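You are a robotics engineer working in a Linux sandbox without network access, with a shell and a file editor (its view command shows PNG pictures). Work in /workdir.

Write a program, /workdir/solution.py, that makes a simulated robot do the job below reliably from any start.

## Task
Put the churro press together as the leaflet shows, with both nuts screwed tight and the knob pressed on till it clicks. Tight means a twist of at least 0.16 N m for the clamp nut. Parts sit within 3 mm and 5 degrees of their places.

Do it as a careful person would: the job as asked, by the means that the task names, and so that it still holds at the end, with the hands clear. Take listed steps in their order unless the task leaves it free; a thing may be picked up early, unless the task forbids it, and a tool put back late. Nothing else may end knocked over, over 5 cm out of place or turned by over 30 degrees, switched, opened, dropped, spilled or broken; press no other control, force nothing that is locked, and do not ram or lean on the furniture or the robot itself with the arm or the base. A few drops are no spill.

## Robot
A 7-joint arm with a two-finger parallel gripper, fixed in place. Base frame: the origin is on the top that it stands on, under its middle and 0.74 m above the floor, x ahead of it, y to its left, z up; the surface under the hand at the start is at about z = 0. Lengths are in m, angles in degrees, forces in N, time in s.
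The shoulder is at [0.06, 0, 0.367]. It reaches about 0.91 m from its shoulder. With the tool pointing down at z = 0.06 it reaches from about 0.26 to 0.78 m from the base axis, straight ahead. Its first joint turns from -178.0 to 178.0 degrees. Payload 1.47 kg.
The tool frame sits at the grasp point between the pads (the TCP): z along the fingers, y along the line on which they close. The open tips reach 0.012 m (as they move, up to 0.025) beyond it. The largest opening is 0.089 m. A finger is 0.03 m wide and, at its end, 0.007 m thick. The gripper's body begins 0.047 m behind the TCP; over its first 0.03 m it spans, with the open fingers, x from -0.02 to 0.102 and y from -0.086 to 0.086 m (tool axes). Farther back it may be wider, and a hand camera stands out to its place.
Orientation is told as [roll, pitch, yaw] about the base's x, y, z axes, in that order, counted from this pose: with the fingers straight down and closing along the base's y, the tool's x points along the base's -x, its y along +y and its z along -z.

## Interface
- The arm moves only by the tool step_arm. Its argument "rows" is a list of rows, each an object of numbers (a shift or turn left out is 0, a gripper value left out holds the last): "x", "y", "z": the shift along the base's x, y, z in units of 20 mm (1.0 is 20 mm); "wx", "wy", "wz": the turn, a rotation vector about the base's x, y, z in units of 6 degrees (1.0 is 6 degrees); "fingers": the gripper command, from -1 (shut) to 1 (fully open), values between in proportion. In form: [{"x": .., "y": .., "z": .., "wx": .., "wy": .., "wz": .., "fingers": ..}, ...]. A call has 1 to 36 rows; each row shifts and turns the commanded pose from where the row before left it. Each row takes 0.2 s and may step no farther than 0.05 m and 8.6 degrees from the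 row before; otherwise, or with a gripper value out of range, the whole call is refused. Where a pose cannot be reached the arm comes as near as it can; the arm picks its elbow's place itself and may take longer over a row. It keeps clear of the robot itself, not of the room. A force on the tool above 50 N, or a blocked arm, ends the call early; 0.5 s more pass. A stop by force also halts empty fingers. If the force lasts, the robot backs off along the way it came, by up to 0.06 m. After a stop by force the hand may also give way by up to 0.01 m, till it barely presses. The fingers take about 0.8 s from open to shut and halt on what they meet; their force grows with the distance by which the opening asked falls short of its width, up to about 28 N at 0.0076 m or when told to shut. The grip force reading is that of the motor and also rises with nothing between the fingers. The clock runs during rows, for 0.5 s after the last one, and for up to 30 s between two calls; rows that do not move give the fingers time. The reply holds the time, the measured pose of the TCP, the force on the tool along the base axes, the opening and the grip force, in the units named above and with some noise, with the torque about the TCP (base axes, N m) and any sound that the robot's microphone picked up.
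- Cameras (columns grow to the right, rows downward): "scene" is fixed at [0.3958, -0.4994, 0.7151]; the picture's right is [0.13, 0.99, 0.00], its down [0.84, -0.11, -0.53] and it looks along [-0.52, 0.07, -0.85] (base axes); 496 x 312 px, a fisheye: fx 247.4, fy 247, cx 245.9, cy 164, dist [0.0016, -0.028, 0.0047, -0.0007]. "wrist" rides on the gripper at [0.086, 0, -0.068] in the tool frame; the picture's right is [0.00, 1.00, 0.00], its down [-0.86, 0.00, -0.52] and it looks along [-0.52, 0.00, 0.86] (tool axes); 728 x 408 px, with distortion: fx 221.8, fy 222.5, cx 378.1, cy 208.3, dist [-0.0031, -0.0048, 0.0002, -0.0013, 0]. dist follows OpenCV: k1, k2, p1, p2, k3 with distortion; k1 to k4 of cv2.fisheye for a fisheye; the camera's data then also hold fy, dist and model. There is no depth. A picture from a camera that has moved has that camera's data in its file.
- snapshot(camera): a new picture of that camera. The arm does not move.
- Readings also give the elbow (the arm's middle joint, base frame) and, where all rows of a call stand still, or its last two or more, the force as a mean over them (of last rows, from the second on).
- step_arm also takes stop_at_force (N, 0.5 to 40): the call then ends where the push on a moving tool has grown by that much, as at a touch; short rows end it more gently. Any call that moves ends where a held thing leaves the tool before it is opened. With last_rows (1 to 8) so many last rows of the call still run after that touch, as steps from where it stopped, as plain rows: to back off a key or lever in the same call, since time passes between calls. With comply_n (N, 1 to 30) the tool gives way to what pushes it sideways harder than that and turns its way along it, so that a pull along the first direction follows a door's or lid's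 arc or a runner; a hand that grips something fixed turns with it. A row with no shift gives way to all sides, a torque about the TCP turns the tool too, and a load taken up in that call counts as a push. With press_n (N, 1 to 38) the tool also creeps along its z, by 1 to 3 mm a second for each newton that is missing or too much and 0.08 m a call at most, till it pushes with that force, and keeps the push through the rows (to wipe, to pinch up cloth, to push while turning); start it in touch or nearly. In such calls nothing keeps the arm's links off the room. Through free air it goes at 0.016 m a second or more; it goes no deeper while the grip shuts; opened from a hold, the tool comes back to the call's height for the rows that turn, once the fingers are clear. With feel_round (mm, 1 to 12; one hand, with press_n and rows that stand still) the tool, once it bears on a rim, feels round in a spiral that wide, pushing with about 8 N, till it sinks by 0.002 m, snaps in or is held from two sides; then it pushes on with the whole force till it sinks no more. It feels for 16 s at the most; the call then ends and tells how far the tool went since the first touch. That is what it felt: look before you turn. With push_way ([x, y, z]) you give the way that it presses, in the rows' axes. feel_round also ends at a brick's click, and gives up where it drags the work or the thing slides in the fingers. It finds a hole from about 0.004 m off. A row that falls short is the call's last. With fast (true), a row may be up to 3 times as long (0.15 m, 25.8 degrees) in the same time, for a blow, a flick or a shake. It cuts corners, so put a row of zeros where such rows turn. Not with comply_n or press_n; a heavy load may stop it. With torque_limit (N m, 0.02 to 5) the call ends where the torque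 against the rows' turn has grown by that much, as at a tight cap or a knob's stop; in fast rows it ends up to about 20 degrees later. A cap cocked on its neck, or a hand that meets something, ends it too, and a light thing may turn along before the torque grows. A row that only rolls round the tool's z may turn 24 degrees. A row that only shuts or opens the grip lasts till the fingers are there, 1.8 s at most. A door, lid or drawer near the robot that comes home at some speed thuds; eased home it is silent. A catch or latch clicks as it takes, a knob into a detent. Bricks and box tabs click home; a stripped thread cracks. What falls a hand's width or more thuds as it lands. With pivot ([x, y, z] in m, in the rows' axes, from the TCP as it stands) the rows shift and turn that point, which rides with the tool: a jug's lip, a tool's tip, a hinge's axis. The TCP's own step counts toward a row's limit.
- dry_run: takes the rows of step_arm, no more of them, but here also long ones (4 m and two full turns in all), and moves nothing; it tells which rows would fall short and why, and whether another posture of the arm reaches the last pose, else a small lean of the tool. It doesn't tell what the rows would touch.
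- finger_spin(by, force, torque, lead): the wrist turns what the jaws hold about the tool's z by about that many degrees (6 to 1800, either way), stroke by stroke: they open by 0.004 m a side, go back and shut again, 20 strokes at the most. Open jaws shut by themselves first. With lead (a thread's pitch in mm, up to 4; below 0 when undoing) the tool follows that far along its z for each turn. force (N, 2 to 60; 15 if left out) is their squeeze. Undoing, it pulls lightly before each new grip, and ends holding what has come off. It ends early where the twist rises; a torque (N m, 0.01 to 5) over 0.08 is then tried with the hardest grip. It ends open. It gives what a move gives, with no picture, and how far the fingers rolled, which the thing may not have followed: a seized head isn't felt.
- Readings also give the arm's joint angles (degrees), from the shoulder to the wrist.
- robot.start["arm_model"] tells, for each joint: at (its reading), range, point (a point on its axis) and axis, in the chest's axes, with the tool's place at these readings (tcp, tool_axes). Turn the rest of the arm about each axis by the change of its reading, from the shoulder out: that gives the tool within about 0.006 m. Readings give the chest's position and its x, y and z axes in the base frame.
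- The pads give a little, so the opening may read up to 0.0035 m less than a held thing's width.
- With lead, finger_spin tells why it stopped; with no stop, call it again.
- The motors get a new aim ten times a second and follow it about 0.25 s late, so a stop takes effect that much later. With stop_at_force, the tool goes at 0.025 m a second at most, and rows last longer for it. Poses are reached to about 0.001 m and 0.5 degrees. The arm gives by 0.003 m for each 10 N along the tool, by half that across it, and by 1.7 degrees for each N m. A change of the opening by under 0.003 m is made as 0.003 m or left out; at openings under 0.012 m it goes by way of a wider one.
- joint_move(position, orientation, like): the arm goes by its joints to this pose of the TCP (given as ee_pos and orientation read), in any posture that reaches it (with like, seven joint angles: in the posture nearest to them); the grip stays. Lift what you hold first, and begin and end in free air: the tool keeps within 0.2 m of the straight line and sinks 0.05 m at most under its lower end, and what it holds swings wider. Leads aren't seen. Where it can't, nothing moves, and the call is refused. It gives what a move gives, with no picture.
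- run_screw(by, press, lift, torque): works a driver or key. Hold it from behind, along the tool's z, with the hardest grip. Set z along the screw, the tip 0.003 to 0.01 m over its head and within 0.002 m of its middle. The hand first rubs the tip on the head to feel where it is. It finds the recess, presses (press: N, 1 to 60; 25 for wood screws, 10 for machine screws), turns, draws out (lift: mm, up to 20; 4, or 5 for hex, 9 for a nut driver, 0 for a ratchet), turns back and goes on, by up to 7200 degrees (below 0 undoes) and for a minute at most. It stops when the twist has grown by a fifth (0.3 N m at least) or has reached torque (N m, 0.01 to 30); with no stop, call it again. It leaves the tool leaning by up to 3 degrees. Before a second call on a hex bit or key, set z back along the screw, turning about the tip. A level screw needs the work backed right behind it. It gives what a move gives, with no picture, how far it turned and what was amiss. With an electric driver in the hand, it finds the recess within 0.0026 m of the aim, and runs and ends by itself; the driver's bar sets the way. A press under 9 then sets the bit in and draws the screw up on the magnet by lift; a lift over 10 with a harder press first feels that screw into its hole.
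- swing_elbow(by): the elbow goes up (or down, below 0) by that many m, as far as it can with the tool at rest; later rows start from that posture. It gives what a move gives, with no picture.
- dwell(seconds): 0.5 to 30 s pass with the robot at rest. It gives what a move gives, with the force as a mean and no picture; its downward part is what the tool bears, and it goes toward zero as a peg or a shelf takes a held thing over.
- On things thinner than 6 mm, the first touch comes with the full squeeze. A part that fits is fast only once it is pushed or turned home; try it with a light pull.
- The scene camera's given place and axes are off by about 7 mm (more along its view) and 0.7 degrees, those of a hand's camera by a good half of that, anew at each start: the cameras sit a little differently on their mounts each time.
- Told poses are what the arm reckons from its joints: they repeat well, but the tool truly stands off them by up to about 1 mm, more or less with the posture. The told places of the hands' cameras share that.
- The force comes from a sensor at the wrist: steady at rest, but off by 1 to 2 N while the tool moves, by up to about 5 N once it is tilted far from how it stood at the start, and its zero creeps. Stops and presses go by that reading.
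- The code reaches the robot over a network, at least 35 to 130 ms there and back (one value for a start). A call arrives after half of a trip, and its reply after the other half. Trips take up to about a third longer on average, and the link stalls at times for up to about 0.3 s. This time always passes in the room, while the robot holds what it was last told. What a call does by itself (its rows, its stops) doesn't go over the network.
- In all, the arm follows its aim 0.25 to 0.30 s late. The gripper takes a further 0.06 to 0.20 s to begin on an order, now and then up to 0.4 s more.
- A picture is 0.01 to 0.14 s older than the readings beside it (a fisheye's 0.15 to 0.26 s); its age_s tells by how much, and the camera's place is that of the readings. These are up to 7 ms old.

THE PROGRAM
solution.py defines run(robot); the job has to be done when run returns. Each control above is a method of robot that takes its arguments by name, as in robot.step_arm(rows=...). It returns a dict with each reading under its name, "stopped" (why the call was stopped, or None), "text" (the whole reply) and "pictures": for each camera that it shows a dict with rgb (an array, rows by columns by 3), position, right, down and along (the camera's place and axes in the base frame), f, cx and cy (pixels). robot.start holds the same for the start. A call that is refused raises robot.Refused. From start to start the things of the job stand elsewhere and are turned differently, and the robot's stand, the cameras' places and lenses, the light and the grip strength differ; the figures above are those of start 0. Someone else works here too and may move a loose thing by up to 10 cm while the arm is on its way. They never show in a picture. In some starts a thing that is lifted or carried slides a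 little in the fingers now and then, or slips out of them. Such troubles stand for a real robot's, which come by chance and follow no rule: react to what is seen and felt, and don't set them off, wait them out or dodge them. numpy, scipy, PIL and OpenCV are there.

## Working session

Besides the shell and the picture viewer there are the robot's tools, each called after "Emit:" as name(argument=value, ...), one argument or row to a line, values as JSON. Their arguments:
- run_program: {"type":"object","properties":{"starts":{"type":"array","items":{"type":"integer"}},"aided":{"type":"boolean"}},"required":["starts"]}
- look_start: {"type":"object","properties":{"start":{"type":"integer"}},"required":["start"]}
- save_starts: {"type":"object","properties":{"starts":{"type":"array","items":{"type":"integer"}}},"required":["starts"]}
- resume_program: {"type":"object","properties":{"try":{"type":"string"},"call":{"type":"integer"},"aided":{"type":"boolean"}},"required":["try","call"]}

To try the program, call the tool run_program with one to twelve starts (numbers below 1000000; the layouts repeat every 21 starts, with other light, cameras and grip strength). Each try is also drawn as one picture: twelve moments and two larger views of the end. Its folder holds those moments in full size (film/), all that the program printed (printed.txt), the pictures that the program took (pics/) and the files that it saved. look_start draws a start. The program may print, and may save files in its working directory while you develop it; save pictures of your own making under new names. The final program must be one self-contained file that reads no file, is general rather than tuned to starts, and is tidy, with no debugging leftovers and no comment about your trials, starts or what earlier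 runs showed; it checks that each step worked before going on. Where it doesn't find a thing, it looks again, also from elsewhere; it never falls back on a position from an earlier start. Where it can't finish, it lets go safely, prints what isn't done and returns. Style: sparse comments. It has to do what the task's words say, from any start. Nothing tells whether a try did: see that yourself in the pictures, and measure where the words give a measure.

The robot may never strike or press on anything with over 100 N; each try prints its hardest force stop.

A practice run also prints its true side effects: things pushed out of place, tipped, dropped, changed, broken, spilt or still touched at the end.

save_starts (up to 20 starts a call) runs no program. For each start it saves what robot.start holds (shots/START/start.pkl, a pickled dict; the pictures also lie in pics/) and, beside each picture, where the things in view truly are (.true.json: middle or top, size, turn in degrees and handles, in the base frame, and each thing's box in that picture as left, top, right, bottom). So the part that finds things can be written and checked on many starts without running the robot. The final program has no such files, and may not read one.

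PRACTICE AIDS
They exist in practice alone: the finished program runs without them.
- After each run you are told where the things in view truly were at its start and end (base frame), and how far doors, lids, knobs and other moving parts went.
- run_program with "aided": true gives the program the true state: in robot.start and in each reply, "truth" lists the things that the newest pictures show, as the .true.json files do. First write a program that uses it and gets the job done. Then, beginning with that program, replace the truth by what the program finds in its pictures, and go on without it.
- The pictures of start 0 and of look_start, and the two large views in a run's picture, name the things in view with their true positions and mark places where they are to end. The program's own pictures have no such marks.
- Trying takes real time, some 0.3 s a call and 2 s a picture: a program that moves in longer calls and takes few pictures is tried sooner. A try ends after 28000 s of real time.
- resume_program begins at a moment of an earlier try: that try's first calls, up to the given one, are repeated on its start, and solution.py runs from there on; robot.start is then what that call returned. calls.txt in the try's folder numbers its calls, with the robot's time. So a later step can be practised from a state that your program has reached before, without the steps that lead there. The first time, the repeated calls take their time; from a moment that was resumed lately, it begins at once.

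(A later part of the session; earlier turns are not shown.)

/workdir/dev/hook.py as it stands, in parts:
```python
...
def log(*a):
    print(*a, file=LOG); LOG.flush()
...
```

Emit:
run_program(
  starts=[3,7,9],
)

```text
start 3: the program ran to its end; ended at 252 s after 178 calls; force stops 0; side effects: none; picture: runs/019_start3/film.png
truly, at the start (base frame, m): press stand middle [0.478, 0.041, 0.122], turned -139.0 degrees; drip pan middle [0.737, 0.147, 0.009], turned -158.0 degrees; bridge plate middle [0.489, 0.313, 0.006], turned -159.0 degrees; nozzle holder middle [0.623, 0.225, 0.022], turned 121.0 degrees; star nozzle middle [0.637, 0.405, 0.019], turned 22.0 degrees; seal ring middle [0.711, 0.36, 0.004], turned 74.0 degrees; dough barrel middle [0.538, -0.142, 0.055], turned -68.0 degrees; dough plunger middle [0.373, -0.122, 0.076], turned 28.0 degrees; guide bar middle [0.299, -0.216, 0.007], turned -42.0 degrees; stop collar middle [0.543, -0.234, 0.006], turned -150.0 degrees; clamp nut middle [0.565, -0.02, 0.008], turned 47.0 degrees; clamp nut middle [0.258, -0.022, 0.008], turned 31.0 degrees; palm knob middle [0.364, -0.376, 0.017], turned -111.0 degrees; churro press leaflet middle [0.818, 0.006, 0.133], turned -136.0 degrees; nozzle rest middle [0.668, 0.095, 0.016], turned 45.0 degrees
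truly, at the end (base frame, m): press stand middle [0.478, 0.041, 0.122], turned -139.0 degrees; drip pan middle [0.478, 0.042, 0.024], turned -139.0 degrees; bridge plate middle [0.479, 0.041, 0.081], turned -139.0 degrees; nozzle holder middle [0.479, 0.042, 0.095], turned 111.0 degrees; star nozzle middle [0.569, 0.443, 0.019], turned 99.0 degrees; seal ring middle [0.711, 0.36, 0.004], turned 74.0 degrees; dough barrel middle [0.538, -0.142, 0.055], turned -68.0 degrees; dough plunger middle [0.373, -0.122, 0.076], turned 28.0 degrees; guide bar middle [0.299, -0.216, 0.007], turned -42.0 degrees; clamp nut middle [0.565, -0.02, 0.008], turned 47.0 degrees; clamp nut middle [0.258, -0.022, 0.008], turned 31.0 degrees; palm knob middle [0.364, -0.376, 0.017], turned -111.0 degrees
<run_path>.Failed: the nozzle could not be taken

start 7: the program ran to its end; ended at 133 s after 78 calls; force stops 0; side effects: churro bridge is still touched; picture: runs/019_start7/film.png
truly, at the start (base frame, m): press stand middle [0.256, 0.1, 0.122], turned 165.0 degrees; drip pan middle [0.219, 0.405, 0.009], turned 129.0 degrees; bridge plate middle [0.063, 0.292, 0.006], turned -72.0 degrees; nozzle holder middle [0.278, 0.521, 0.022], turned -165.0 degrees; star nozzle middle [0.216, 0.281, 0.019], turned -106.0 degrees; seal ring middle [0.357, 0.372, 0.004], turned -164.0 degrees; dough barrel middle [0.444, -0.206, 0.055], turned -102.0 degrees; dough plunger middle [0.354, -0.149, 0.076], turned -14.0 degrees; guide bar middle [0.064, -0.323, 0.007], turned -159.0 degrees; stop collar middle [0.344, -0.062, 0.006], turned -27.0 degrees; clamp nut middle [0.0, -0.174, 0.008], turned 117.0 degrees; palm knob middle [0.321, -0.268, 0.017], turned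 124.0 degrees; nozzle rest middle [0.355, 0.29, 0.016], turned 90.0 degrees; churro press leaflet middle [0.543, 0.313, 0.133], turned -89.0 degrees
truly, at the end (base frame, m): press stand middle [0.256, 0.1, 0.122], turned 165.0 degrees; drip pan middle [0.257, 0.1, 0.024], turned -14.0 degrees; bridge plate middle [0.251, 0.1, 0.268], turned -14.0 degrees; nozzle holder middle [0.278, 0.521, 0.022], turned -165.0 degrees; star nozzle middle [0.216, 0.281, 0.019], turned -106.0 degrees; seal ring middle [0.357, 0.372, 0.004], turned -164.0 degrees; dough barrel middle [0.444, -0.206, 0.055], turned -102.0 degrees; dough plunger middle [0.354, -0.149, 0.076], turned -14.0 degrees; guide bar middle [0.064, -0.323, 0.007], turned -159.0 degrees; stop collar middle [0.344, -0.062, 0.006], turned -27.0 degrees; clamp nut middle [0.0, -0.174, 0.008], turned 117.0 degrees; palm knob middle [0.321, -0.268, 0.017], turned 124.0 degrees; nozzle rest middle [0.355, 0.29, 0.016], turned 90.0 degrees; churro press leaflet middle [0.543, 0.313, 0.133], turned -89.0 degrees
<run_path>.Failed: the plate is not seen in the fingers

start 9: the program ran to its end; ended at 250 s after 177 calls; force stops 0; side effects: none; picture: runs/019_start9/film.png
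truly, at the start (base frame, m): press stand middle [0.51, -0.132, 0.122], turned -48.0 degrees; drip pan middle [0.362, -0.018, 0.009], turned -35.0 degrees; bridge plate middle [0.24, -0.079, 0.006], turned -66.0 degrees; nozzle holder middle [0.191, 0.185, 0.022], turned 144.0 degrees; star nozzle middle [0.594, -0.03, 0.019], turned 74.0 degrees; seal ring middle [0.393, 0.117, 0.004], turned -43.0 degrees; dough barrel middle [0.454, -0.336, 0.055], turned -157.0 degrees; dough plunger middle [0.839, -0.271, 0.076], turned -11.0 degrees; guide bar middle [0.639, -0.461, 0.007], turned -116.0 degrees; stop collar middle [0.633, -0.279, 0.006], turned 22.0 degrees; clamp nut middle [0.415, 0.224, 0.008], turned 118.0 degrees; clamp nut middle [0.762, -0.329, 0.008], turned -53.0 degrees; palm knob middle [0.716, -0.092, 0.017], turned -111.0 degrees; nozzle rest middle [0.47, 0.103, 0.016], turned 135.0 degrees; churro press leaflet middle [0.612, 0.234, 0.133], turned -45.0 degrees
truly, at the end (base frame, m): press stand middle [0.51, -0.132, 0.122], turned -48.0 degrees; drip pan middle [0.51, -0.133, 0.024], turned 132.0 degrees; bridge plate middle [0.509, -0.132, 0.081], turned -48.0 degrees; nozzle holder middle [0.191, 0.185, 0.022], turned 144.0 degrees; star nozzle middle [0.594, -0.03, 0.019], turned 74.0 degrees; seal ring middle [0.393, 0.117, 0.004], turned -43.0 degrees; dough barrel middle [0.454, -0.336, 0.055], turned -157.0 degrees; dough plunger middle [0.839, -0.271, 0.076], turned -11.0 degrees; guide bar middle [0.639, -0.461, 0.007], turned -116.0 degrees; stop collar middle [0.633, -0.279, 0.006], turned 22.0 degrees; clamp nut middle [0.415, 0.224, 0.008], turned 118.0 degrees; clamp nut middle [0.762, -0.329, 0.008], turned -53.0 degrees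; palm knob middle [0.716, -0.092, 0.017], turned -111.0 degrees; nozzle rest middle [0.47, 0.103, 0.016], turned 135.0 degrees
<run_path>.Failed: the holder could not be taken
```

```bash
cd /workdir; cat > L <<'E'
#!/bin/bash
# L run 'from-pattern' lines width
sed -n "/$2/,\$p" /workdir/runs/$1/log.txt | grep -v ' dry every' | sed -E 's/ J \[[^]]*\]//; s/FORCE lies on the row.s line, as far along as the tool got/FORCE/; s/; the commanded pose is now the measured one//; s/ \(\([^)]*\) [^)]*\)//' | cut -c1-${4:-200} | head -${3:-40}
E
chmod +x L; ./L 019_start3 'fit_part nozzle' 100 | grep -v '#'; ./L 019_start7 'fit_part plate' 50;  ./L 019_start9 'fit_part holder' 26
```

```text
> fit_part nozzle
> take nozzle
> hover_over nozzle
> locate v31 nozzle
< locate None
< hover_over None
> hover_over nozzle
> locate v34 nozzle
< locate None
< hover_over None
> hover_over nozzle
> locate v37 nozzle
< locate None
< hover_over None
> hover_over nozzle
> locate v40 nozzle
< locate None
< hover_over None
> hover_over nozzle
> locate v43 nozzle
< locate None
< hover_over None
> hover_over nozzle
> locate v46 nozzle
< locate None
< hover_over None
> hover_over nozzle
> locate v49 nozzle
< locate None
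< hover_over None
> hover_over nozzle
> locate v52 nozzle
< locate None
< hover_over None
! take Failed the nozzle could not be taken
! fit_part Failed the nozzle could not be taken
Traceback (most recent call last):
> fit_part plate
> take plate
> hover_over plate
   #61 step_ 14 t 111.5 [0.1878, 0.2409, 0.2799] [0.4, -0.2, -125.7] F [-0.3, 0.1, 0.6] M [-0.02, -0.05, -0.01] op 0.0599 0.1 
   #62 step_ 8 t 113.7 [0.0833, 0.2963, 0.2791] [-0.1, -0.2, -72.1] F [0.2, 0.1, 0.2] M [0.0, 0.03, -0.01] op 0.0599 0.0 
   #63 picture v016
   #64 step_ 1 t 115.5 [0.0834, 0.2964, 0.2792] [-0.1, -0.2, -72.2] F [0.1, 0.0, 0.3] M [0.01, 0.02, -0.01] op 0.0239 0.1 
   #65 step_ 6 t 117.3 [0.0831, 0.2965, 0.0867] [0.0, -0.2, -72.1] F [-0.3, -0.1, 0.5] M [0.01, -0.06, -0.01] op 0.0239 0.1 
   #66 picture v017
> locate v17 plate
< locate <63.6 292.2 0.0 h108.4 t0.0>
< hover_over (<85.2 299.4 26.8 h108.4 t0.0> True)
> close_on plate (<85.2 299.4 26.8 h108.4 t0.0> True)
   #67 step_ 1 t 118.4 [0.0849, 0.2995, 0.072] [0.1, -0.2, -71.6] F [-0.3, -0.1, -0.1] M [0.01, -0.05, -0.01] op 0.0239 0.1 
   #68 step_ 13 4 t 121.6 [0.0853, 0.3, 0.026] [0.1, -0.2, -71.7] F [-0.5, -0.2, 0.7] M [0.03, -0.08, -0.01] op 0.0239 0.1 
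   #69 step_ 1 t 122.8 [0.0853, 0.3001, 0.026] [0.1, -0.1, -71.7] F [-0.1, 0.0, 0.5] M [-0.1, -0.13, 0.0] op 0.0079 26.2 
   #70 picture v018
   #71 step_ 4 t 124.3 [0.0855, 0.2995, 0.0719] [0.1, -0.2, -71.7] F [0.0, 0.1, -2.8] M [0.01, -0.06, -0.01] op 0.0079 25.8 
< close_on True <-0.8 -22.3 26.0 h-0.0 t0.1>
< take None
> turn_for plate
< turn_for 0
> put_in plate 0
   #72 step_ 14 t 127.7 [0.2317, 0.1868, 0.3288] [0.1, -0.3, -31.7] F [-0.2, -0.1, -2.4] M [0.06, -0.07, -0.02] op 0.0079 26.1 
   #73 joint t 128.9 [0.2325, 0.1878, 0.33] [0.1, -0.3, -31.8] F [-0.3, -0.1, -2.5] M [0.06, -0.08, -0.01] op 0.0079 26.0 
   #74 step_ 4 t 130.4 [0.2607, 0.1214, 0.3299] [0.2, -0.1, -14.3] F [-0.3, -0.2, -2.6] M [0.09, -0.06, -0.01] op 0.0079 25.5 
   #75 joint t 131.4 [0.2608, 0.1214, 0.3301] [0.2, -0.1, -14.3] F [0.0, -0.1, -2.3] M [0.07, -0.03, -0.02] op 0.0079 25.6 
   #76 step_ 2 t 132.4 [0.2604, 0.121, 0.2953] [0.2, -0.1, -14.3] F [-0.1, 0.0, -2.2] M [0.07, -0.05, -0.01] op 0.0079 26.2 
   #77 picture v019
> check_held v19
  fit_held <-0.8 -22.4 26.4 h-0.1 t0.1> 0.98
  fit_held <-1.4 -22.6 24.5 h-0.1 t2.1> 0.12
  fit_held <1.6 -22.2 24.0 h-0.3 t12.1> 0.20
! check_held Failed the plate is not seen in the fingers
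! put_in Failed the plate is not seen in the fingers
! fit_part Failed the plate is not seen in the fingers
Traceback (most recent call last):
  File "solution.py", line 1335, in run
    try: _run(Spy(robot))
         ~~~~^^^^^^^^^^^^
  File "solution.py", line 1262, in run
    job.fit_part(step)
    ~~~~~~~~~~~~^^^^^^
  File "solution.py", line 1312, in f
    try: r = old(self, *a, **k)
             ~~~^^^^^^^^^^^^^^^
  File "solution.py", line 1254, in fit_part
    self.put_in(step, turn)
    ~~~~~~~~~~~^^^^^^^^^^^^
  File "solution.py", line 1312, in f
> fit_part holder
> take holder
> hover_over holder
   #104 step_ 14 t 181.9 [0.3264, 0.149, 0.3298] [-0.9, -6.0, 164.3] F [-0.1, 0.0, -0.1] M [0.0, -0.01, -0.01] op 0.0597 0.1 
   #105 joint t 183.5 [0.3273, 0.1485, 0.3302] [-1.1, -6.8, 164.3] F [-0.2, 0.0, 0.1] M [0.01, -0.04, 0.0] op 0.0597 0.2 
   #106 step_ 6 t 185.3 [0.1991, 0.1839, 0.3303] [0.2, -10.0, 180.0] F [0.1, 0.0, -0.1] M [-0.01, 0.02, -0.01] op 0.0597 0.1 
   #107 picture v025
   #108 step_ 1 t 186.6 [0.1994, 0.1839, 0.3304] [0.2, -10.0, 179.9] F [0.0, 0.2, 0.0] M [-0.03, -0.01, 0.0] op 0.0708 0.0 
   #109 step_ 7 t 188.6 [0.1988, 0.1835, 0.1055] [0.2, -10.1, 179.9] F [-0.1, 0.0, 0.4] M [0.0, -0.04, -0.01] op 0.0708 0.1 
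   #110 picture v026
> locate v26 holder
< locate None
   #111 step_ 7 t 190.8 [0.1985, 0.1837, 0.3296] [0.0, -9.9, 179.9] F [-0.2, 0.2, -0.1] M [-0.02, -0.04, 0.0] op 0.0708 0.0 
   #112 step_ 1 t 192.2 [0.1987, 0.1838, 0.3298] [0.1, -9.9, 179.9] F [-0.1, 0.0, -0.1] M [-0.01, -0.01, 0.0] op 0.0888 0.0 
   #113 picture v027
< hover_over None
> hover_over holder
   #115 step_ 4 t 194.1 [0.199, 0.186, 0.2799] [0.1, -9.8, -164.9] F [0.0, 0.0, 0.0] M [0.0, -0.01, 0.0] op 0.0888 0.1 
   #116 picture v028
   #117 step_ 1 t 195.6 [0.199, 0.1859, 0.28] [0.1, -9.8, -165.0] F [0.0, 0.1, -0.1] M [-0.02, 0.0, 0.0] op 0.0708 0.0 
   #118 step_ 6 t 197.4 [0.1991, 0.1867, 0.1058] [0.1, -10.1, -165.0] F [-0.2, 0.2, 0.1] M [-0.03, -0.03, 0.0] op 0.0708 0.0 
   #119 picture v029
> locate v29 holder
< locate None
   #120 step_ 6 t 199.4 [0.1991, 0.1866, 0.2797] [0.0, -9.9, -165.0] F [-0.2, 0.2, -0.2] M [-0.03, -0.03, 0.01] op 0.0708 0.1 
   #121 step_ 1 t 200.9 [0.1992, 0.1868, 0.2796] [0.1, -10.0, -165.0] F [-0.1, -0.1, -0.2] M [0.01, -0.02, 0.0] op 0.0888 0.1 
```

```bash
cd /workdir; ls; ls src dev runs | head -100; wc -l src/*; cat build.sh; cat L
```

```text
L
build.sh
dev
pics
runs
shots
solution.py
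src
start0
dev:
base.py
base2.py
col.py
hook.py
kin.py
lib.py
m.png
m1.py
m2.png
m2.py
m3.py
meas.py
mont.py
o2.py
ov.py
over.py
over0.png
over1.png
resume.py
sharp.py
snapmont.py
t1.py
t2.py
t3.py
t4.py
t5.py
t6.py
t7.py
t8.py
t9.py
t_noz.py
t_pl.py
t_survey.py
tune.py
vis.py
vm.py
w0.png
w1.png
w2.png
x1.pkl

runs:
002_start1
003_start16
004_start16
005_start16
006_start10
007_start10
008_start10
009_start0
009_start1
009_start2
009_start3
009_start4
009_start5
009_start6
009_start7
009_start8
009_start9
010_start12
010_start13
010_start14
010_start15
010_start16
010_start17
010_start18
010_start19
011_start1
011_start2
012_start1
012_start2
013_start1
014_start1
015_start1
016_start1
017_start1
018_start2
019_start3
019_start7
019_start9

src:
a_geom.py
b_arm.py
c_parts.py
d_vision.py
e_table.py
f_plan.py
g_job.py
  192 src/a_geom.py
  129 src/b_arm.py
   78 src/c_parts.py
  256 src/d_vision.py
  151 src/e_table.py
  128 src/f_plan.py
  329 src/g_job.py
 1263 total
#!/bin/bash
cd /workdir
if [ "$1" = final ]; then cat src/[a-z]_*.py > solution.py; else cat src/[a-z]_*.py dev/hook.py "$@" > solution.py; fi
python3 -c "import ast;ast.parse(open('solution.py').read())"
#!/bin/bash
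# L run 'from-pattern' lines width
sed -n "/$2/,\$p" /workdir/runs/$1/log.txt | grep -v ' dry every' | sed -E 's/ J \[[^]]*\]//; s/FORCE lies on the row.s line, as far along as the tool got/FORCE/; s/; the commanded pose is now the measured one//; s/ \(\([^)]*\) [^)]*\)//' | cut -c1-${4:-200} | head -${3:-40}
```

```bash
cd /workdir; cat src/a_geom.py src/b_arm.py
```

```text
"""Puts the churro press together, guided by the wrist camera and the force sensor."""
from collections import namedtuple
from contextlib import suppress
from functools import cached_property, lru_cache
from itertools import product

import cv2
import numpy as np
from scipy.ndimage import gaussian_filter1d
from scipy.spatial.transform import Rotation

UP = np.array([0.0, 0.0, 1.0])
DOWN = np.diag([1.0, -1.0, -1.0])  # fingers down, camera towards +x
SHOULDER = np.array([0.06, 0.0, 0.367])
FULL_OPEN = 0.089


class Failed(Exception):
    """A step did not work."""


# ---------------------------------------------------------------- geometry

def rotation(vector):
    return cv2.Rodrigues(np.asarray(vector, float))[0]


def rotvec(matrix):
    return Rotation.from_matrix(matrix).as_rotvec()


def about_z(angle):
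    return rotation(UP * angle)


def wrap(angle):
    return (angle + np.pi) % (2 * np.pi) - np.pi


def unit(vector):
    return vector / max(np.linalg.norm(vector), 1e-9)


def frame(position, axes=None):
    pose = np.eye(4)
    pose[:len(position), 3] = position
    if axes is not None:
        pose[:3, :3] = axes
    return pose


def flat(x, y, yaw=0.0, z=0.0):
    return frame([x, y, z], about_z(yaw))


def shifted(pose, by):
    return frame(by) @ pose


def raised(pose, by):
    return shifted(pose, UP * by)


def inverse(pose):
    return np.linalg.inv(pose)


def apply(pose, points):
    return np.asarray(points) @ pose[:3, :3].T + pose[:3, 3]


def heading(pose):
    return np.arctan2(pose[1, 0], pose[0, 0])


def gap(a, b):
    return np.linalg.norm(a[:2, 3] - b[:2, 3])


def swing(start, end):
    """The shortest rotation vector from one direction to another."""
    axis = np.cross(start, end)
    return unit(axis) * np.arctan2(np.linalg.norm(axis), start @ end)


def to_polar(pose):
    """Azimuth, radius, height, radial and sideways lean, and wrist roll of a tool pose."""
    x, y = pose[:2, 3] - SHOULDER[:2]
    azimuth = np.arctan2(y, x)
    local = about_z(-azimuth) @ pose[:3, :3]
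    lean = swing(-UP, local[:, 2])
    roll = heading(rotation(-lean) @ local)
    return np.array([azimuth, np.hypot(x, y), pose[2, 3], -lean[1], lean[0], roll])


def from_polar(azimuth, radius, height, outward=0.0, sideways=0.0, roll=0.0):
    turn = about_z(azimuth)
    axes = turn @ rotation([sideways, -outward, 0]) @ about_z(roll) @ DOWN
    return frame(turn @ [radius, 0, height] + [*SHOULDER[:2], 0], axes)


# ---------------------------------------------------------------- the robot's body

UPPER_ARM, FOREARM, FOREARM_BEND = 0.2977, 0.3512, np.radians(12.75)
WRIST_BACK, WRIST_ASIDE, STRETCH = 0.2467, 0.076, 0.644
Posture = namedtuple('Posture', 'joints spheres')


def posture(pose):
    """Joint angles and link spheres for a tool pose with the elbow up; None out of reach."""
    along = pose[:3, 2]
    bend = pose[:3, 3] - WRIST_BACK * along
    outward = unit((bend - SHOULDER) * [1, 1, 0])
    aside = unit(outward - outward @ along * along)
    for _ in range(6):
        wrist = bend - WRIST_ASIDE * aside
        span = wrist - SHOULDER
        outward = unit(span * [1, 1, 0])
        length = np.clip(np.linalg.norm(span), 0.14, STRETCH)
        pitch = np.arctan2(span @ outward, span[2])
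        upper = pitch - np.arccos((UPPER_ARM ** 2 + length ** 2 - FOREARM ** 2) / (2 * UPPER_ARM * length))
        lower = pitch + np.arccos((FOREARM ** 2 + length ** 2 - UPPER_ARM ** 2) / (2 * FOREARM * length))
        lower += FOREARM_BEND
        forearm = np.sin(lower) * outward + np.cos(lower) * UP
        aside = unit(0.1 * aside + np.sign(forearm @ aside) * (forearm - forearm @ along * along))
    hinge, level = np.cross(aside, along), np.cross(UP, outward)
    if not 0.14 < np.linalg.norm(span) < STRETCH or hinge @ level < 0.3:
        return None
    joints = np.degrees([np.arctan2(outward[1], outward[0]), upper - 0.177, 0, lower - upper + 0.177,
                         np.arctan2(np.cross(level, hinge) @ forearm, level @ hinge),
                         np.arctan2(forearm @ aside, forearm @ along),
                         np.arctan2(-aside @ pose[:3, 1], aside @ pose[:3, 0])])
    elbow = SHOULDER + UPPER_ARM * (np.sin(upper) * outward + np.cos(upper) * UP)
    spheres = [[*elbow, 0.065], [*bend, 0.042], [*(bend + wrist) / 2, 0.042]]
    spheres += [[*wrist + hinge * side, 0.04] for side in (-0.04, 0.04)]
    spheres += [[*wrist - forearm * back, min(0.04 + back / 4, 0.052)] for back in np.arange(0, 0.33, 0.025)]
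    return Posture(joints, np.array(spheres))


def tip_reach(opening):
    """How far the fingertips stand beyond the TCP."""
    return np.interp(opening, [0, 0.018, 0.036, 0.053, 0.071, 0.089],
                     [0.0246, 0.0251, 0.0245, 0.0225, 0.0183, 0.0123])


@lru_cache(maxsize=None)
def finger_spheres(opening):
    tip = tip_reach(opening)
    profile = [(0.0035, 0.0035, 0.0035), (0.0035, 0.01, 0.0035), (0.006, 0.018, 0.006), (0.007, 0.028, 0.007),
               (0.011, 0.042, 0.011), (0.02, 0.058, 0.013), (0.029, 0.075, 0.014)]
    return np.array([[x * (0.016 - size), side * (opening / 2 + out), tip - back, size]
                     for out, back, size in profile for side in (-1, 1) for x in (-1, -0.33, 0.33, 1)])


HAND_SPHERES = np.array(
    [[0, y, -0.067, 0.021] for y in np.linspace(-0.04, 0.04, 5)]
    + [[0, y, z, 0.038] for y in (-0.018, 0, 0.018) for z in (-0.1, -0.125)]
    + [[0, 0, z, 0.05] for z in (-0.15, -0.175)] + [[0, 0, z, 0.042] for z in (-0.2, -0.225)]
    + [[x, 0, z, 0.008] for x in np.arange(0.03, 0.09, 0.01) for z in (-0.062, -0.085)]
    + [[0.1, 0, -0.066, 0.02], [0.1, 0, -0.082, 0.018], [-0.04, 0, -0.098, 0.021], [-0.04, 0, -0.112, 0.021]])


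def placed(pose, spheres):
    return np.c_[apply(pose, spheres[:, :3]), spheres[:, 3]]


def column(pose, half, top, corner=0.0, at=(0, 0), bottom=-1.0):
    """An obstacle: an upright box with rounded corners."""
    x, y, _ = apply(pose, [*at, 0])
    return [x, y, heading(pose), half[0] - corner, half[1] - corner, corner, top, bottom]


def pillar(pose, radius, top, at=(0, 0)):
    return column(pose, (radius, radius), top, radius, at)


def clearance(spheres, columns):
    if not len(columns):
        return 1.0
    x, y, yaw, half_x, half_y, corner, top, bottom = np.array(columns).T
    dx, dy = spheres[:, :1] - x, spheres[:, 1:2] - y
    u = abs(dx * np.cos(yaw) + dy * np.sin(yaw)) - half_x
    v = abs(dy * np.cos(yaw) - dx * np.sin(yaw)) - half_y
    side = np.hypot(u.clip(0), v.clip(0)) + np.maximum(u, v).clip(None, 0) - corner
    over = np.maximum(spheres[:, 2:3] - top, bottom - spheres[:, 2:3])
    distance = np.hypot(side.clip(0), over.clip(0)) + np.maximum(side, over).clip(None, 0)
    return (distance - spheres[:, 3:]).min()


MOUNT = [column(flat(0, 0.04), (0.138, 0.17), 0.1, bottom=0.055), pillar(flat(0, 0), 0.125, 0.1),
         pillar(flat(*SHOULDER[:2]), 0.066, 0.42), pillar(flat(-0.1, 0.19), 0.05, 1.0)]


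# ---------------------------------------------------------------- moving

class Slipped(Failed):
    """The part has left the fingers."""


class Refusal(Failed):
    """The robot did not take a call."""


def rows_along(start, poses):
    rows = []
    for pose in poses:
        shift = (pose[:3, 3] - start[:3, 3]) / 0.02
        turn = np.degrees(rotvec(pose[:3, :3] @ start[:3, :3].T)) / 6
        rows.append(dict(zip(('x', 'y', 'z', 'wx', 'wy', 'wz'), map(float, [*shift, *turn]))))
        start = pose
    return rows


def between(start, end, step):
    shift, turn = end[:3, 3] - start[:3, 3], rotvec(end[:3, :3] @ start[:3, :3].T)
    count = int(max(np.linalg.norm(shift) / step, np.linalg.norm(turn) / 0.145) + 0.999) or 1
    return [frame(start[:3, 3] + shift * s, rotation(turn * s) @ start[:3, :3])
            for s in np.arange(1, count + 1) / count]


def within_reach(polar):
    """The pose, drawn in or pushed out as far as the arm needs it."""
    polar = np.array(polar)
    polar[1] = max(polar[1], np.interp(polar[2], [0.08, 0.28], [0.0, 0.22]))
    while posture(from_polar(*polar)) is None and polar[1] > 0.4:
        polar[1] -= 0.004
    return from_polar(*polar)


def leg(start, end):
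    """Poses round the base from one polar pose to another, with the wrist inside its range."""
    change = end - start
    shift = np.linalg.norm(change[:3] * [max(start[1], end[1]), 1, 1])
    turn = abs(change[0] + change[5]) + np.hypot(*change[3:5])
    count = int(max(shift / 0.042, turn / 0.135, abs(change[5]) / 0.2) + 0.99)
    return [within_reach(start + change * step / count) for step in range(1, count + 1)]


def route(start, end, height, inside=1.0):
    """The poses up to a height, across (turning no farther out than inside) and down."""
    a, b = to_polar(start), to_polar(end)
    corners = [np.r_[p[0], min(p[1], limit), max(p[2], height), p[3:]]
               for p, limit in ((a, 1), (a, inside), (b, inside), (b, 1))]
    across = [pose for p, q in zip(corners, corners[1:]) for pose in leg(p, q)]
    return leg(a, corners[0]), across, leg(corners[-1], b)[:-1] + [end]


def euler(pose):
    return Rotation.from_matrix(pose[:3, :3] @ np.diag([-1, 1, -1])).as_euler('xyz', degrees=True).tolist()


class Arm:
    def __init__(self, robot):
        self.robot = robot
        self.reading = robot.start
        self.aim = self.pose
        self.holding = False

    @property
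    def pose(self):
        axes = Rotation.from_euler('xyz', self.reading['orientation'], degrees=True).as_matrix()
        return frame(self.reading['ee_pos'], axes @ np.diag([-1, 1, -1]))

    @property
    def opening(self):
        return self.reading['opening']

    @property
    def force(self):
        return np.array(self.reading.get('mean force') or self.reading['ft_force'])

    def call(self, control, **arguments):
        try:
            self.reading = getattr(self.robot, control)(**arguments)
        except self.robot.Refused as refusal:
            raise Refusal(f'the robot refused a move ({refusal})')
        if self.holding and 'left the tool' in self.reading['text']:
            self.aim, self.holding = self.pose, False
            raise Slipped('it slipped out of the fingers')

    def follow(self, poses, still=0, **options):
        """Runs through the poses; False if the arm was stopped or fell short."""
        poses = [step for a, b in zip([self.aim] + poses, poses) for step in between(a, b, 0.049)]
        poses += poses[-1:] * still
        for first in range(0, len(poses), 36):
            batch = poses[first:first + 36]
            self.call('step_arm', rows=rows_along(self.aim, batch), **options)
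            self.aim = batch[-1]
            if self.reading['stopped'] or np.linalg.norm(self.pose[:3, 3] - self.aim[:3, 3]) > 0.004:
                self.aim = self.pose
                return False
        return True

    def move(self, pose, step=0.04, **options):
        return self.follow(between(self.aim, pose, step), **options)

    def lift(self, by, step=0.02):
        return self.move(raised(self.aim, by), step)

    def can_follow(self, poses, opening):
        rows = rows_along(self.aim, poses[::-int(len(poses) / 30 + 1)][::-1])
        rows[0]['fingers'] = 2 * opening / FULL_OPEN - 1
        try:
            return 'fall short' not in self.robot.dry_run(rows=rows)['text']
        except self.robot.Refused:
            return False

    def straighten(self):
        """Brings the elbow back up if the arm has drifted from the planned posture."""
        plan = posture(self.aim)
        if plan and abs(plan.joints - self.reading['joint angles']).max() > 12:
            with suppress(Refusal):
                self.call('joint_move', position=self.aim[:3, 3].tolist(), orientation=euler(self.aim),
                          like=plan.joints.tolist())

    def grip(self, opening):
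        self.call('step_arm', rows=[{'fingers': float(np.clip(2 * opening / FULL_OPEN - 1, -1, 1))}])

    def rest(self, seconds=0.5):
        self.call('dwell', seconds=seconds)
```

```bash
cd /workdir; cat src/c_parts.py src/d_vision.py
```

```text
# ---------------------------------------------------------------- the parts
# Each has its origin under its middle and x along its length.

ALL, NEAR, FAR = 0, 1, -1


def edge(half, corner, z, side=ALL, at=0.0):
    """Points, outward normals and visible side of a level outline."""
    rows = []
    inner = np.array(half) - corner
    for quarter, sign in enumerate(([1, 1], [-1, 1], [-1, -1], [1, -1])):
        start = quarter * np.pi / 2
        count = int(np.clip(corner / 0.0018, 4, 14))
        for angle in start + (np.arange(count) + 0.5) / count * np.pi / 2:
            normal = np.array([np.cos(angle), np.sin(angle)])
            rows.append([*inner * sign + corner * normal, z, *normal, 0, side])
        normal, length = np.array([np.cos(start), np.sin(start)]), inner[1 - quarter % 2]
        for s in np.linspace(-length, length, int(length / 0.0016)):
            rows.append([*normal * half + s * normal[::-1], z, *normal, 0, side])
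    return np.array(rows) + [at, 0, 0, 0, 0, 0, 0]


def circle(radius, z, side=ALL, at=0.0):
    return edge((radius, radius), radius, z, side, at)


POST, POST_TOP, POST_SHOULDER, BASE_TOP = 0.078, 0.245, 0.076, 0.016
POSTS = (-POST, POST)
ROD_RADIUS, ROD_TOP = 0.0045, 0.152
Part = namedtuple('Part', 'half corner height colour level hole edges')


def disc(radius, height, colour, level, hole, edges):
    return Part((radius, radius), radius, height, colour, level, hole, np.vstack(edges))


def slab(half, corner, height, colour, hole, edges):
    outline = [edge(half, corner, height), edge(half, corner, 0, NEAR)]
    return Part(half, corner, height, colour, height / 2, hole, np.vstack(outline + edges))


PARTS = {
    'stand': Part((0.11, 0.065), 0.0127, BASE_TOP, 'teal', 0.01, 0, np.vstack(
        [edge((0.11, 0.065), 0.0127, BASE_TOP, FAR)] + [circle(0.009, POST_SHOULDER, ALL, x) for x in POSTS]
        + [circle(0.0031, POST_TOP, FAR, x) for x in POSTS])),
    'pan': Part((0.045, 0.028), 0.008, 0.018, 'yellow', 0.009, 0, np.vstack(
        [edge((0.045, 0.028), 0.008, 0.0173, FAR), edge((0.0422, 0.0252), 0.0052, 0.017, NEAR),
         edge((0.045, 0.028), 0.008, 0.0022, NEAR)])),
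    'plate': slab((0.094, 0.027), 0.009, 0.012, 'grey', 0.0187,
                  [circle(0.0187, 0.012)] + [circle(0.0049, 0.012, ALL, x) for x in POSTS]),
    'bar': slab((0.094, 0.018), 0.008, 0.014, 'dark', 0,
                [circle(0.0058, 0.014)] + [circle(0.005, 0.014, ALL, x) for x in POSTS]),
    'holder': disc(0.0295, 0.044, 'blue', 0.03, 0, [circle(0.0295, 0.044), circle(0.0295, 0.0145, NEAR)]),
    'nozzle': disc(0.025, 0.037, 'yellow', 0.035, 0,
                   [circle(0.025, 0.037), circle(0.025, 0.029, NEAR), circle(0.011, 0.037)]),
    'knob': disc(0.024, 0.034, 'red', 0.025, 0, [circle(0.024, 0.0275, FAR), circle(0.024, 0.0165, NEAR)]),
    'ring': disc(0.025, 0.008, 'red', 0.004, 0.017,
                 [circle(0.025, 0.008), circle(0.025, 0, NEAR), circle(0.018, 0.008)]),
    'collar': disc(0.014, 0.012, 'green', 0.006, 0,
                   [circle(0.014, 0.012), circle(0.014, 0, NEAR), circle(0.0055, 0.012)]),
    'barrel': disc(0.0255, 0.11, 'bright line', 0.11, 0.0215, [circle(0.0255, 0.11), circle(0.0225, 0.11)]),
    'plunger': disc(0.0215, 0.016, 'pale', 0.01, 0, [circle(0.0215, 0.016), circle(0.0215, 0, NEAR)]),
    'rest': disc(0.019, 0.032, 'bright line', 0.032, 0.012, [circle(0.019, 0.032), circle(0.012, 0.032)]),
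    'nut': disc(0.0155, 0.015, 'dark', 0.008, 0,
                [circle(0.0155, 0.015), circle(0.0155, 0, NEAR), circle(0.004, 0.015)]),
    'rod': disc(ROD_RADIUS, ROD_TOP, 'grey', ROD_TOP, 0, [circle(0.0036, ROD_TOP)]),
    'leaflet': slab((0.21, 0.015), 0.001, 0.0, 'pale', 0, []),
}


def kind(name):
    return name.split()[-1]



def is_long(name):
    return PARTS[kind(name)].half[0] > PARTS[kind(name)].half[1]

# ---------------------------------------------------------------- seeing

HUES = {'wood': (0.28, -0.32), 'grey': (0.0, 0.0), 'teal': (-0.26, 0.02), 'blue': (-0.2, 0.42), 'olive': (0.04, -0.4),
        'green': (-0.35, -0.42), 'red': (0.7, -0.14), 'yellow': (0.2, -0.92)}  # log(R/G), log(B/G)
CELL = 0.002


class Camera:
    """What is learnt of the wrist camera: the error of its told seat, and its colour cast."""

    def __init__(self):
        self.error = np.eye(4)
        self.cast = np.zeros(2)

    def balance(self, views):
        hues = np.vstack([view.hues[view.steep & (view.open_view > 0)][::7] for view in views]) - HUES['wood']
        for reach in (0.2, 0.15, 0.12):
            self.cast = np.median(hues[np.linalg.norm(hues - self.cast, axis=1) < reach], axis=0)


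class View:
    def __init__(self, picture, hand, opening, camera):
        self.hand, self.opening, self.camera = hand, opening, camera
        self.lens = np.array([[picture['f'], 0, picture['cx']], [0, picture['fy'], picture['cy']], [0, 0, 1]])
        axes = Rotation.from_matrix(np.array([picture[k] for k in ('right', 'down', 'along')]).T)
        self.told = frame(picture['position'], axes.as_matrix())
        self.size = picture['rgb'].shape[1::-1]
        maps = cv2.initUndistortRectifyMap(self.lens, np.array(picture['dist'], float), None, self.lens,
                                           self.size, cv2.CV_32FC1)
        self.rgb = cv2.remap(np.asarray(picture['rgb'], np.uint8), *maps, cv2.INTER_CUBIC,
                             borderMode=cv2.BORDER_REPLICATE)
        self.open_view = np.zeros(self.size[::-1], np.uint8)
        self.open_view[3:-32, 3:-3] = 1
        fingers = finger_spheres(round(opening, 3))
        for side in (-1, 1):
            for section in range(6):
                spheres = fingers[fingers[:, 1] * side > 0][4 * section:4 * section + 8]
                self.hide(apply(hand, box_points(spheres)))

    @property
    def pose(self):
        return self.told @ self.camera.error

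    def project(self, points, pose=None):
        pose = self.pose if pose is None else pose
        local = (points - pose[:3, 3]) @ pose[:3, :3] @ self.lens.T
        return local[..., :2] / np.maximum(local[..., 2:], 0.01)

    def hide(self, points, mask=None):
        """Marks the hull of these points as not to be looked at."""
        hull = cv2.convexHull(self.project(points).clip(-9000, 9000).astype(np.int32))
        cv2.fillConvexPoly(self.open_view if mask is None else mask, hull, 0)

    def shows(self, pixels):
        x, y = np.moveaxis(pixels.round().clip(0, np.array(self.size) - 1).astype(int), -1, 0)
        return self.open_view[y, x] > 0

    @cached_property
    def steep(self):
        """Where the picture looks down steeply enough to tell places on the table."""
        pixels = np.dstack(np.meshgrid(np.arange(self.size[0]), np.arange(self.size[1]), [1]))
        rays = pixels @ (self.told[:3, :3] @ inverse(self.lens)).T
        return rays[..., 2] < -np.clip(self.told[2, 3] / 0.9, 0.25, 0.53) * np.linalg.norm(rays, axis=2)

    @cached_property
    def lab(self):
        return cv2.cvtColor(self.rgb.astype(np.float32) / 255, cv2.COLOR_RGB2Lab)

    @cached_property
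    def log_rgb(self):
        return np.log(cv2.GaussianBlur(self.rgb.astype(np.float32), (0, 0), 0.7) + 8)

    @property
    def hues(self):
        return self.log_rgb[..., ::2] - self.log_rgb[..., 1:2]

    @cached_property
    def colours(self):
        """For each colour a map of where it shows."""
        rgb = self.log_rgb
        red, blue = np.moveaxis(self.hues - np.float32(self.camera.cast), 2, 0)
        nearest = np.argmin([(red - r) ** 2 + (blue - b) ** 2 for r, b in HUES.values()], axis=0)
        maps = {name: nearest == i for i, name in enumerate(HUES)}
        wood = (maps['wood'] & (self.open_view > 0)).astype(np.float32)
        light = rgb[..., 1]
        around = cv2.blur(light * wood, (81, 81)) + 0.01 * (light * wood).sum() / (wood.sum() + 1)
        light = light - around / (cv2.blur(wood, (81, 81)) + 0.01)
        maps['dark'], maps['pale'] = maps['grey'] & (light < 0.1), maps['grey'] & (light > 0.1)
        maps['yellow'] |= (self.rgb[..., 1] > 235) & (blue < -0.06)
        maps['bright line'] = (cv2.morphologyEx(rgb[..., 2], cv2.MORPH_TOPHAT, np.ones((9, 9))) / 0.5).clip(0, 1)
        return {name: (255 * m).astype(np.uint8) for name, m in maps.items()}


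def box_points(spheres):
    corners = np.array([[x, y, z] for x in (-1, 1) for y in (-1, 1) for z in (-1, 1)])
    return (spheres[:, None, :3] + corners * spheres[:, None, 3:]).reshape(-1, 3)


class Map:
    """A square of the table seen from straight above, put together from views."""

    def __init__(self, views, middle, reach, blind=()):
        self.views, self.count = views, int(2 * reach / CELL)
        self.corner = np.array(middle[:2]) - reach
        self.grid = self.corner + CELL * np.dstack(np.meshgrid(*[np.arange(self.count)] * 2))
        self.masks = [view.open_view * view.steep for view in views]
        for view, mask in zip(views, self.masks):
            for points in blind:
                if (((points - view.pose[:3, 3]) @ view.pose[:3, 2]) > 0.02).all():
                    view.hide(points, mask)

    def layer(self, colour, level):
        """How much of the colour lies at that height, and by how many views each cell is seen."""
        sums = np.zeros((self.count, self.count, 2), np.float32)
        plane = np.array([[CELL, 0, self.corner[0]], [0, CELL, self.corner[1]], [0, 0, level], [0, 0, 1]])
        for view, mask in zip(self.views, self.masks):
            sums += cv2.warpPerspective(np.dstack([view.colours[colour] * mask, 255 * mask]),
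                                        view.lens @ (inverse(view.pose) @ plane)[:3], (self.count, self.count),
                                        flags=cv2.INTER_LINEAR | cv2.WARP_INVERSE_MAP)
        return sums[..., 0] / np.maximum(sums[..., 1], 1), sums[..., 1] / 255

    def covers(self, name, pose):
        """The share of the part's outline that would be in view."""
        part = PARTS[kind(name)]
        cells = (apply(pose, part.edges[:, :3])[None, :, :2] - self.corner) / CELL
        return (sample(self.layer(part.colour, part.level)[1], cells) > 0.5).mean()

    def find(self, name, allowed=None):
        """The best match of the part's colour and shape: its score, up to 1, and its pose."""
        part = PARTS[kind(name)]
        colour, seen = self.layer(part.colour, part.level)
        seen = seen.clip(0, 1)
        span = int((np.hypot(*part.half) + 0.014) / CELL)
        offsets = CELL * np.dstack(np.meshgrid(*[np.arange(-span, span + 1)] * 2))
        free = 1 if allowed is None else allowed(self.grid)
        best = (0.0, flat(*self.corner))
        for yaw in np.radians(np.arange(0, 180, 4) if is_long(name) else [0]):
            depth = outside(offsets, column(flat(0, 0, yaw), part.half, 0, part.corner))
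            if part.hole:
                depth = np.maximum(depth, part.hole - np.hypot(offsets[..., 0], offsets[..., 1]))
            inner, outer = np.float32(depth < 0), np.float32((depth > 0.003) & (depth < 0.014))
            inner, outer = inner / inner.sum(), outer / outer.sum()
            score = free * cv2.filter2D((colour - 0.5) * seen, -1, inner - outer, borderType=cv2.BORDER_CONSTANT)
            cell = np.unravel_index(score.argmax(), score.shape)
            if score[cell] > best[0]:
                best = (float(score[cell]), flat(*self.grid[cell], yaw))
        return best


def outside(points, obstacle):
    """Signed level distance of points from an obstacle."""
    x, y, yaw, half_x, half_y, corner = obstacle[:6]
    local = abs((points - [x, y]) @ about_z(yaw)[:2, :2]) - [half_x, half_y]
    return np.linalg.norm(local.clip(0), axis=-1) + local.max(axis=-1).clip(None, 0) - corner


def twist(values):
    return frame(values[:3], rotation(values[3:6]))


def trace(view, edges, pose):
    """The model's visible edge points, their pixels and their normals in the picture."""
    points, normals = apply(pose, edges[:, :3]), edges[:, 3:6] @ pose[:3, :3].T
    pixels = view.project(points)
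    along = view.project(points + 1e-4 * np.cross(pose[:3, 2], normals)) - pixels
    across = along[:, ::-1] * [1, -1] / (np.linalg.norm(along, axis=1, keepdims=True) + 1e-12)
    facing = ((view.pose[:3, 3] - points) * normals).sum(axis=1)
    keep = (facing * edges[:, 6] >= 0) & view.shows(pixels)
    return edges[keep, :3], pixels[keep], across[keep]


def sample(image, pixels):
    pixels = pixels.astype(np.float32)
    return cv2.remap(image, pixels[..., 0], pixels[..., 1], cv2.INTER_CUBIC, borderMode=cv2.BORDER_REPLICATE)


def nearest_edges(view, pixels, across, reach):
    """How far along each normal the picture has an edge, and how strong that is."""
    steps = np.arange(-reach - 2, reach + 2.01, 0.25)
    lines = pixels[:, None] + across[:, None] * steps[:, None]
    along = (across[:, ::-1] * [1, -1])[:, None]
    profile = np.mean([sample(view.lab, lines + side * along) for side in (-0.8, 0, 0.8)], axis=0)
    slope = 4 * np.linalg.norm(gaussian_filter1d(profile, 2, axis=1, order=1), axis=2)
    before, middle, after = slope[:, :-2], slope[:, 1:-1], slope[:, 2:]
    peaks = (middle >= before) & (middle > after) & (abs(steps[1:-1]) <= reach)
    best = np.arange(len(pixels)), (peaks * middle * np.exp(-(steps[1:-1] / reach) ** 2)).argmax(axis=1)
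    fine = 0.125 * (before - after)[best] / np.minimum((before - 2 * middle + after)[best], -1e-9)
    return steps[1:-1][best[1]] + fine * peaks[best], (middle * peaks)[best]


def unmoved(before, after, edges, pose):
    """Whether the edges of a held part lie in the later view where they lay in the earlier."""
    _, pixels, across = trace(before, edges, pose)
    (first, strength), (second, _) = (nearest_edges(view, pixels, across, 2) for view in (before, after))
    same = abs(first - second) < 0.6
    sets = [(strength > 3) & (abs(across[:, axis]) > 0.7) for axis in (0, 1)]
    return all(same[chosen].mean() > 0.6 for chosen in sets if chosen.any())


def best_placed(view, edges, poses):
    """Of these poses, which lie near one another, the one that puts the model on the strongest edges."""
    middle = poses[len(poses) // 2]
    points, _, across = trace(view, edges, middle)
    if len(points) < 8:
        return middle
    pixels = view.project(np.array([apply(pose, points) for pose in poses]))
    step = sample(view.lab, pixels + 0.7 * across) - sample(view.lab, pixels - 0.7 * across)
    return poses[np.sqrt(np.linalg.norm(step, axis=-1)).mean(axis=1).argmax()]


def around(pose, reach):
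    line = np.linspace(-reach, reach, 2 * int(reach / 0.0008) + 1)
    return [shifted(pose, [x, y]) for x in line for y in line]


def fit(views, edges, pose, spread, basis=None, reaches=(3, 2, 1.5), seat_spread=None):
    """Lays the model's edges on those in the views, moving it within the spread of each axis of the basis.

    With seat_spread the camera's seat is corrected too. Returns the pose and the share of edges that match.
    """
    camera = views[0].camera
    basis = pose if basis is None else basis
    local, seat = inverse(basis) @ pose, camera.error
    spread = np.r_[spread, np.zeros(6) if seat_spread is None else seat_spread]
    free = np.flatnonzero(spread)

    def unpack(x):
        values = np.zeros(12)
        values[free] = x * spread[free]
        return basis @ twist(values[:6]) @ local, seat @ twist(values[6:])

    def misses(x):
        model, error = unpack(x)
        return np.concatenate([((view.project(apply(model, points), view.told @ error) - found) * across).sum(axis=1)
                               for view, points, found, across in matches])

    x = np.zeros(len(free))
    for reach in reaches:
        matches, tried = [], 0
        for view in views:
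            points, pixels, across = trace(view, edges, pose)
            if len(points):
                offset, strength = nearest_edges(view, pixels, across, reach)
                good = strength > 1.5
                matches.append((view, points[good], (pixels + across * offset[:, None])[good], across[good]))
                tried += len(points)
        if tried < 12:
            return pose, 0.0
        slopes = np.array([misses(x + step) - misses(x) for step in 0.01 * np.eye(len(x))]).T / 0.01
        for scale in (reach, reach / 2, reach / 4, reach / 4):
            miss = misses(x)
            weighted = slopes.T / (1 + (miss / scale) ** 2)
            x = x - np.linalg.solve(weighted @ slopes + np.eye(len(x)), weighted @ miss + x)
        pose, camera.error = unpack(x)
    return pose, (abs(misses(x)) < 0.7).sum() / tried
```

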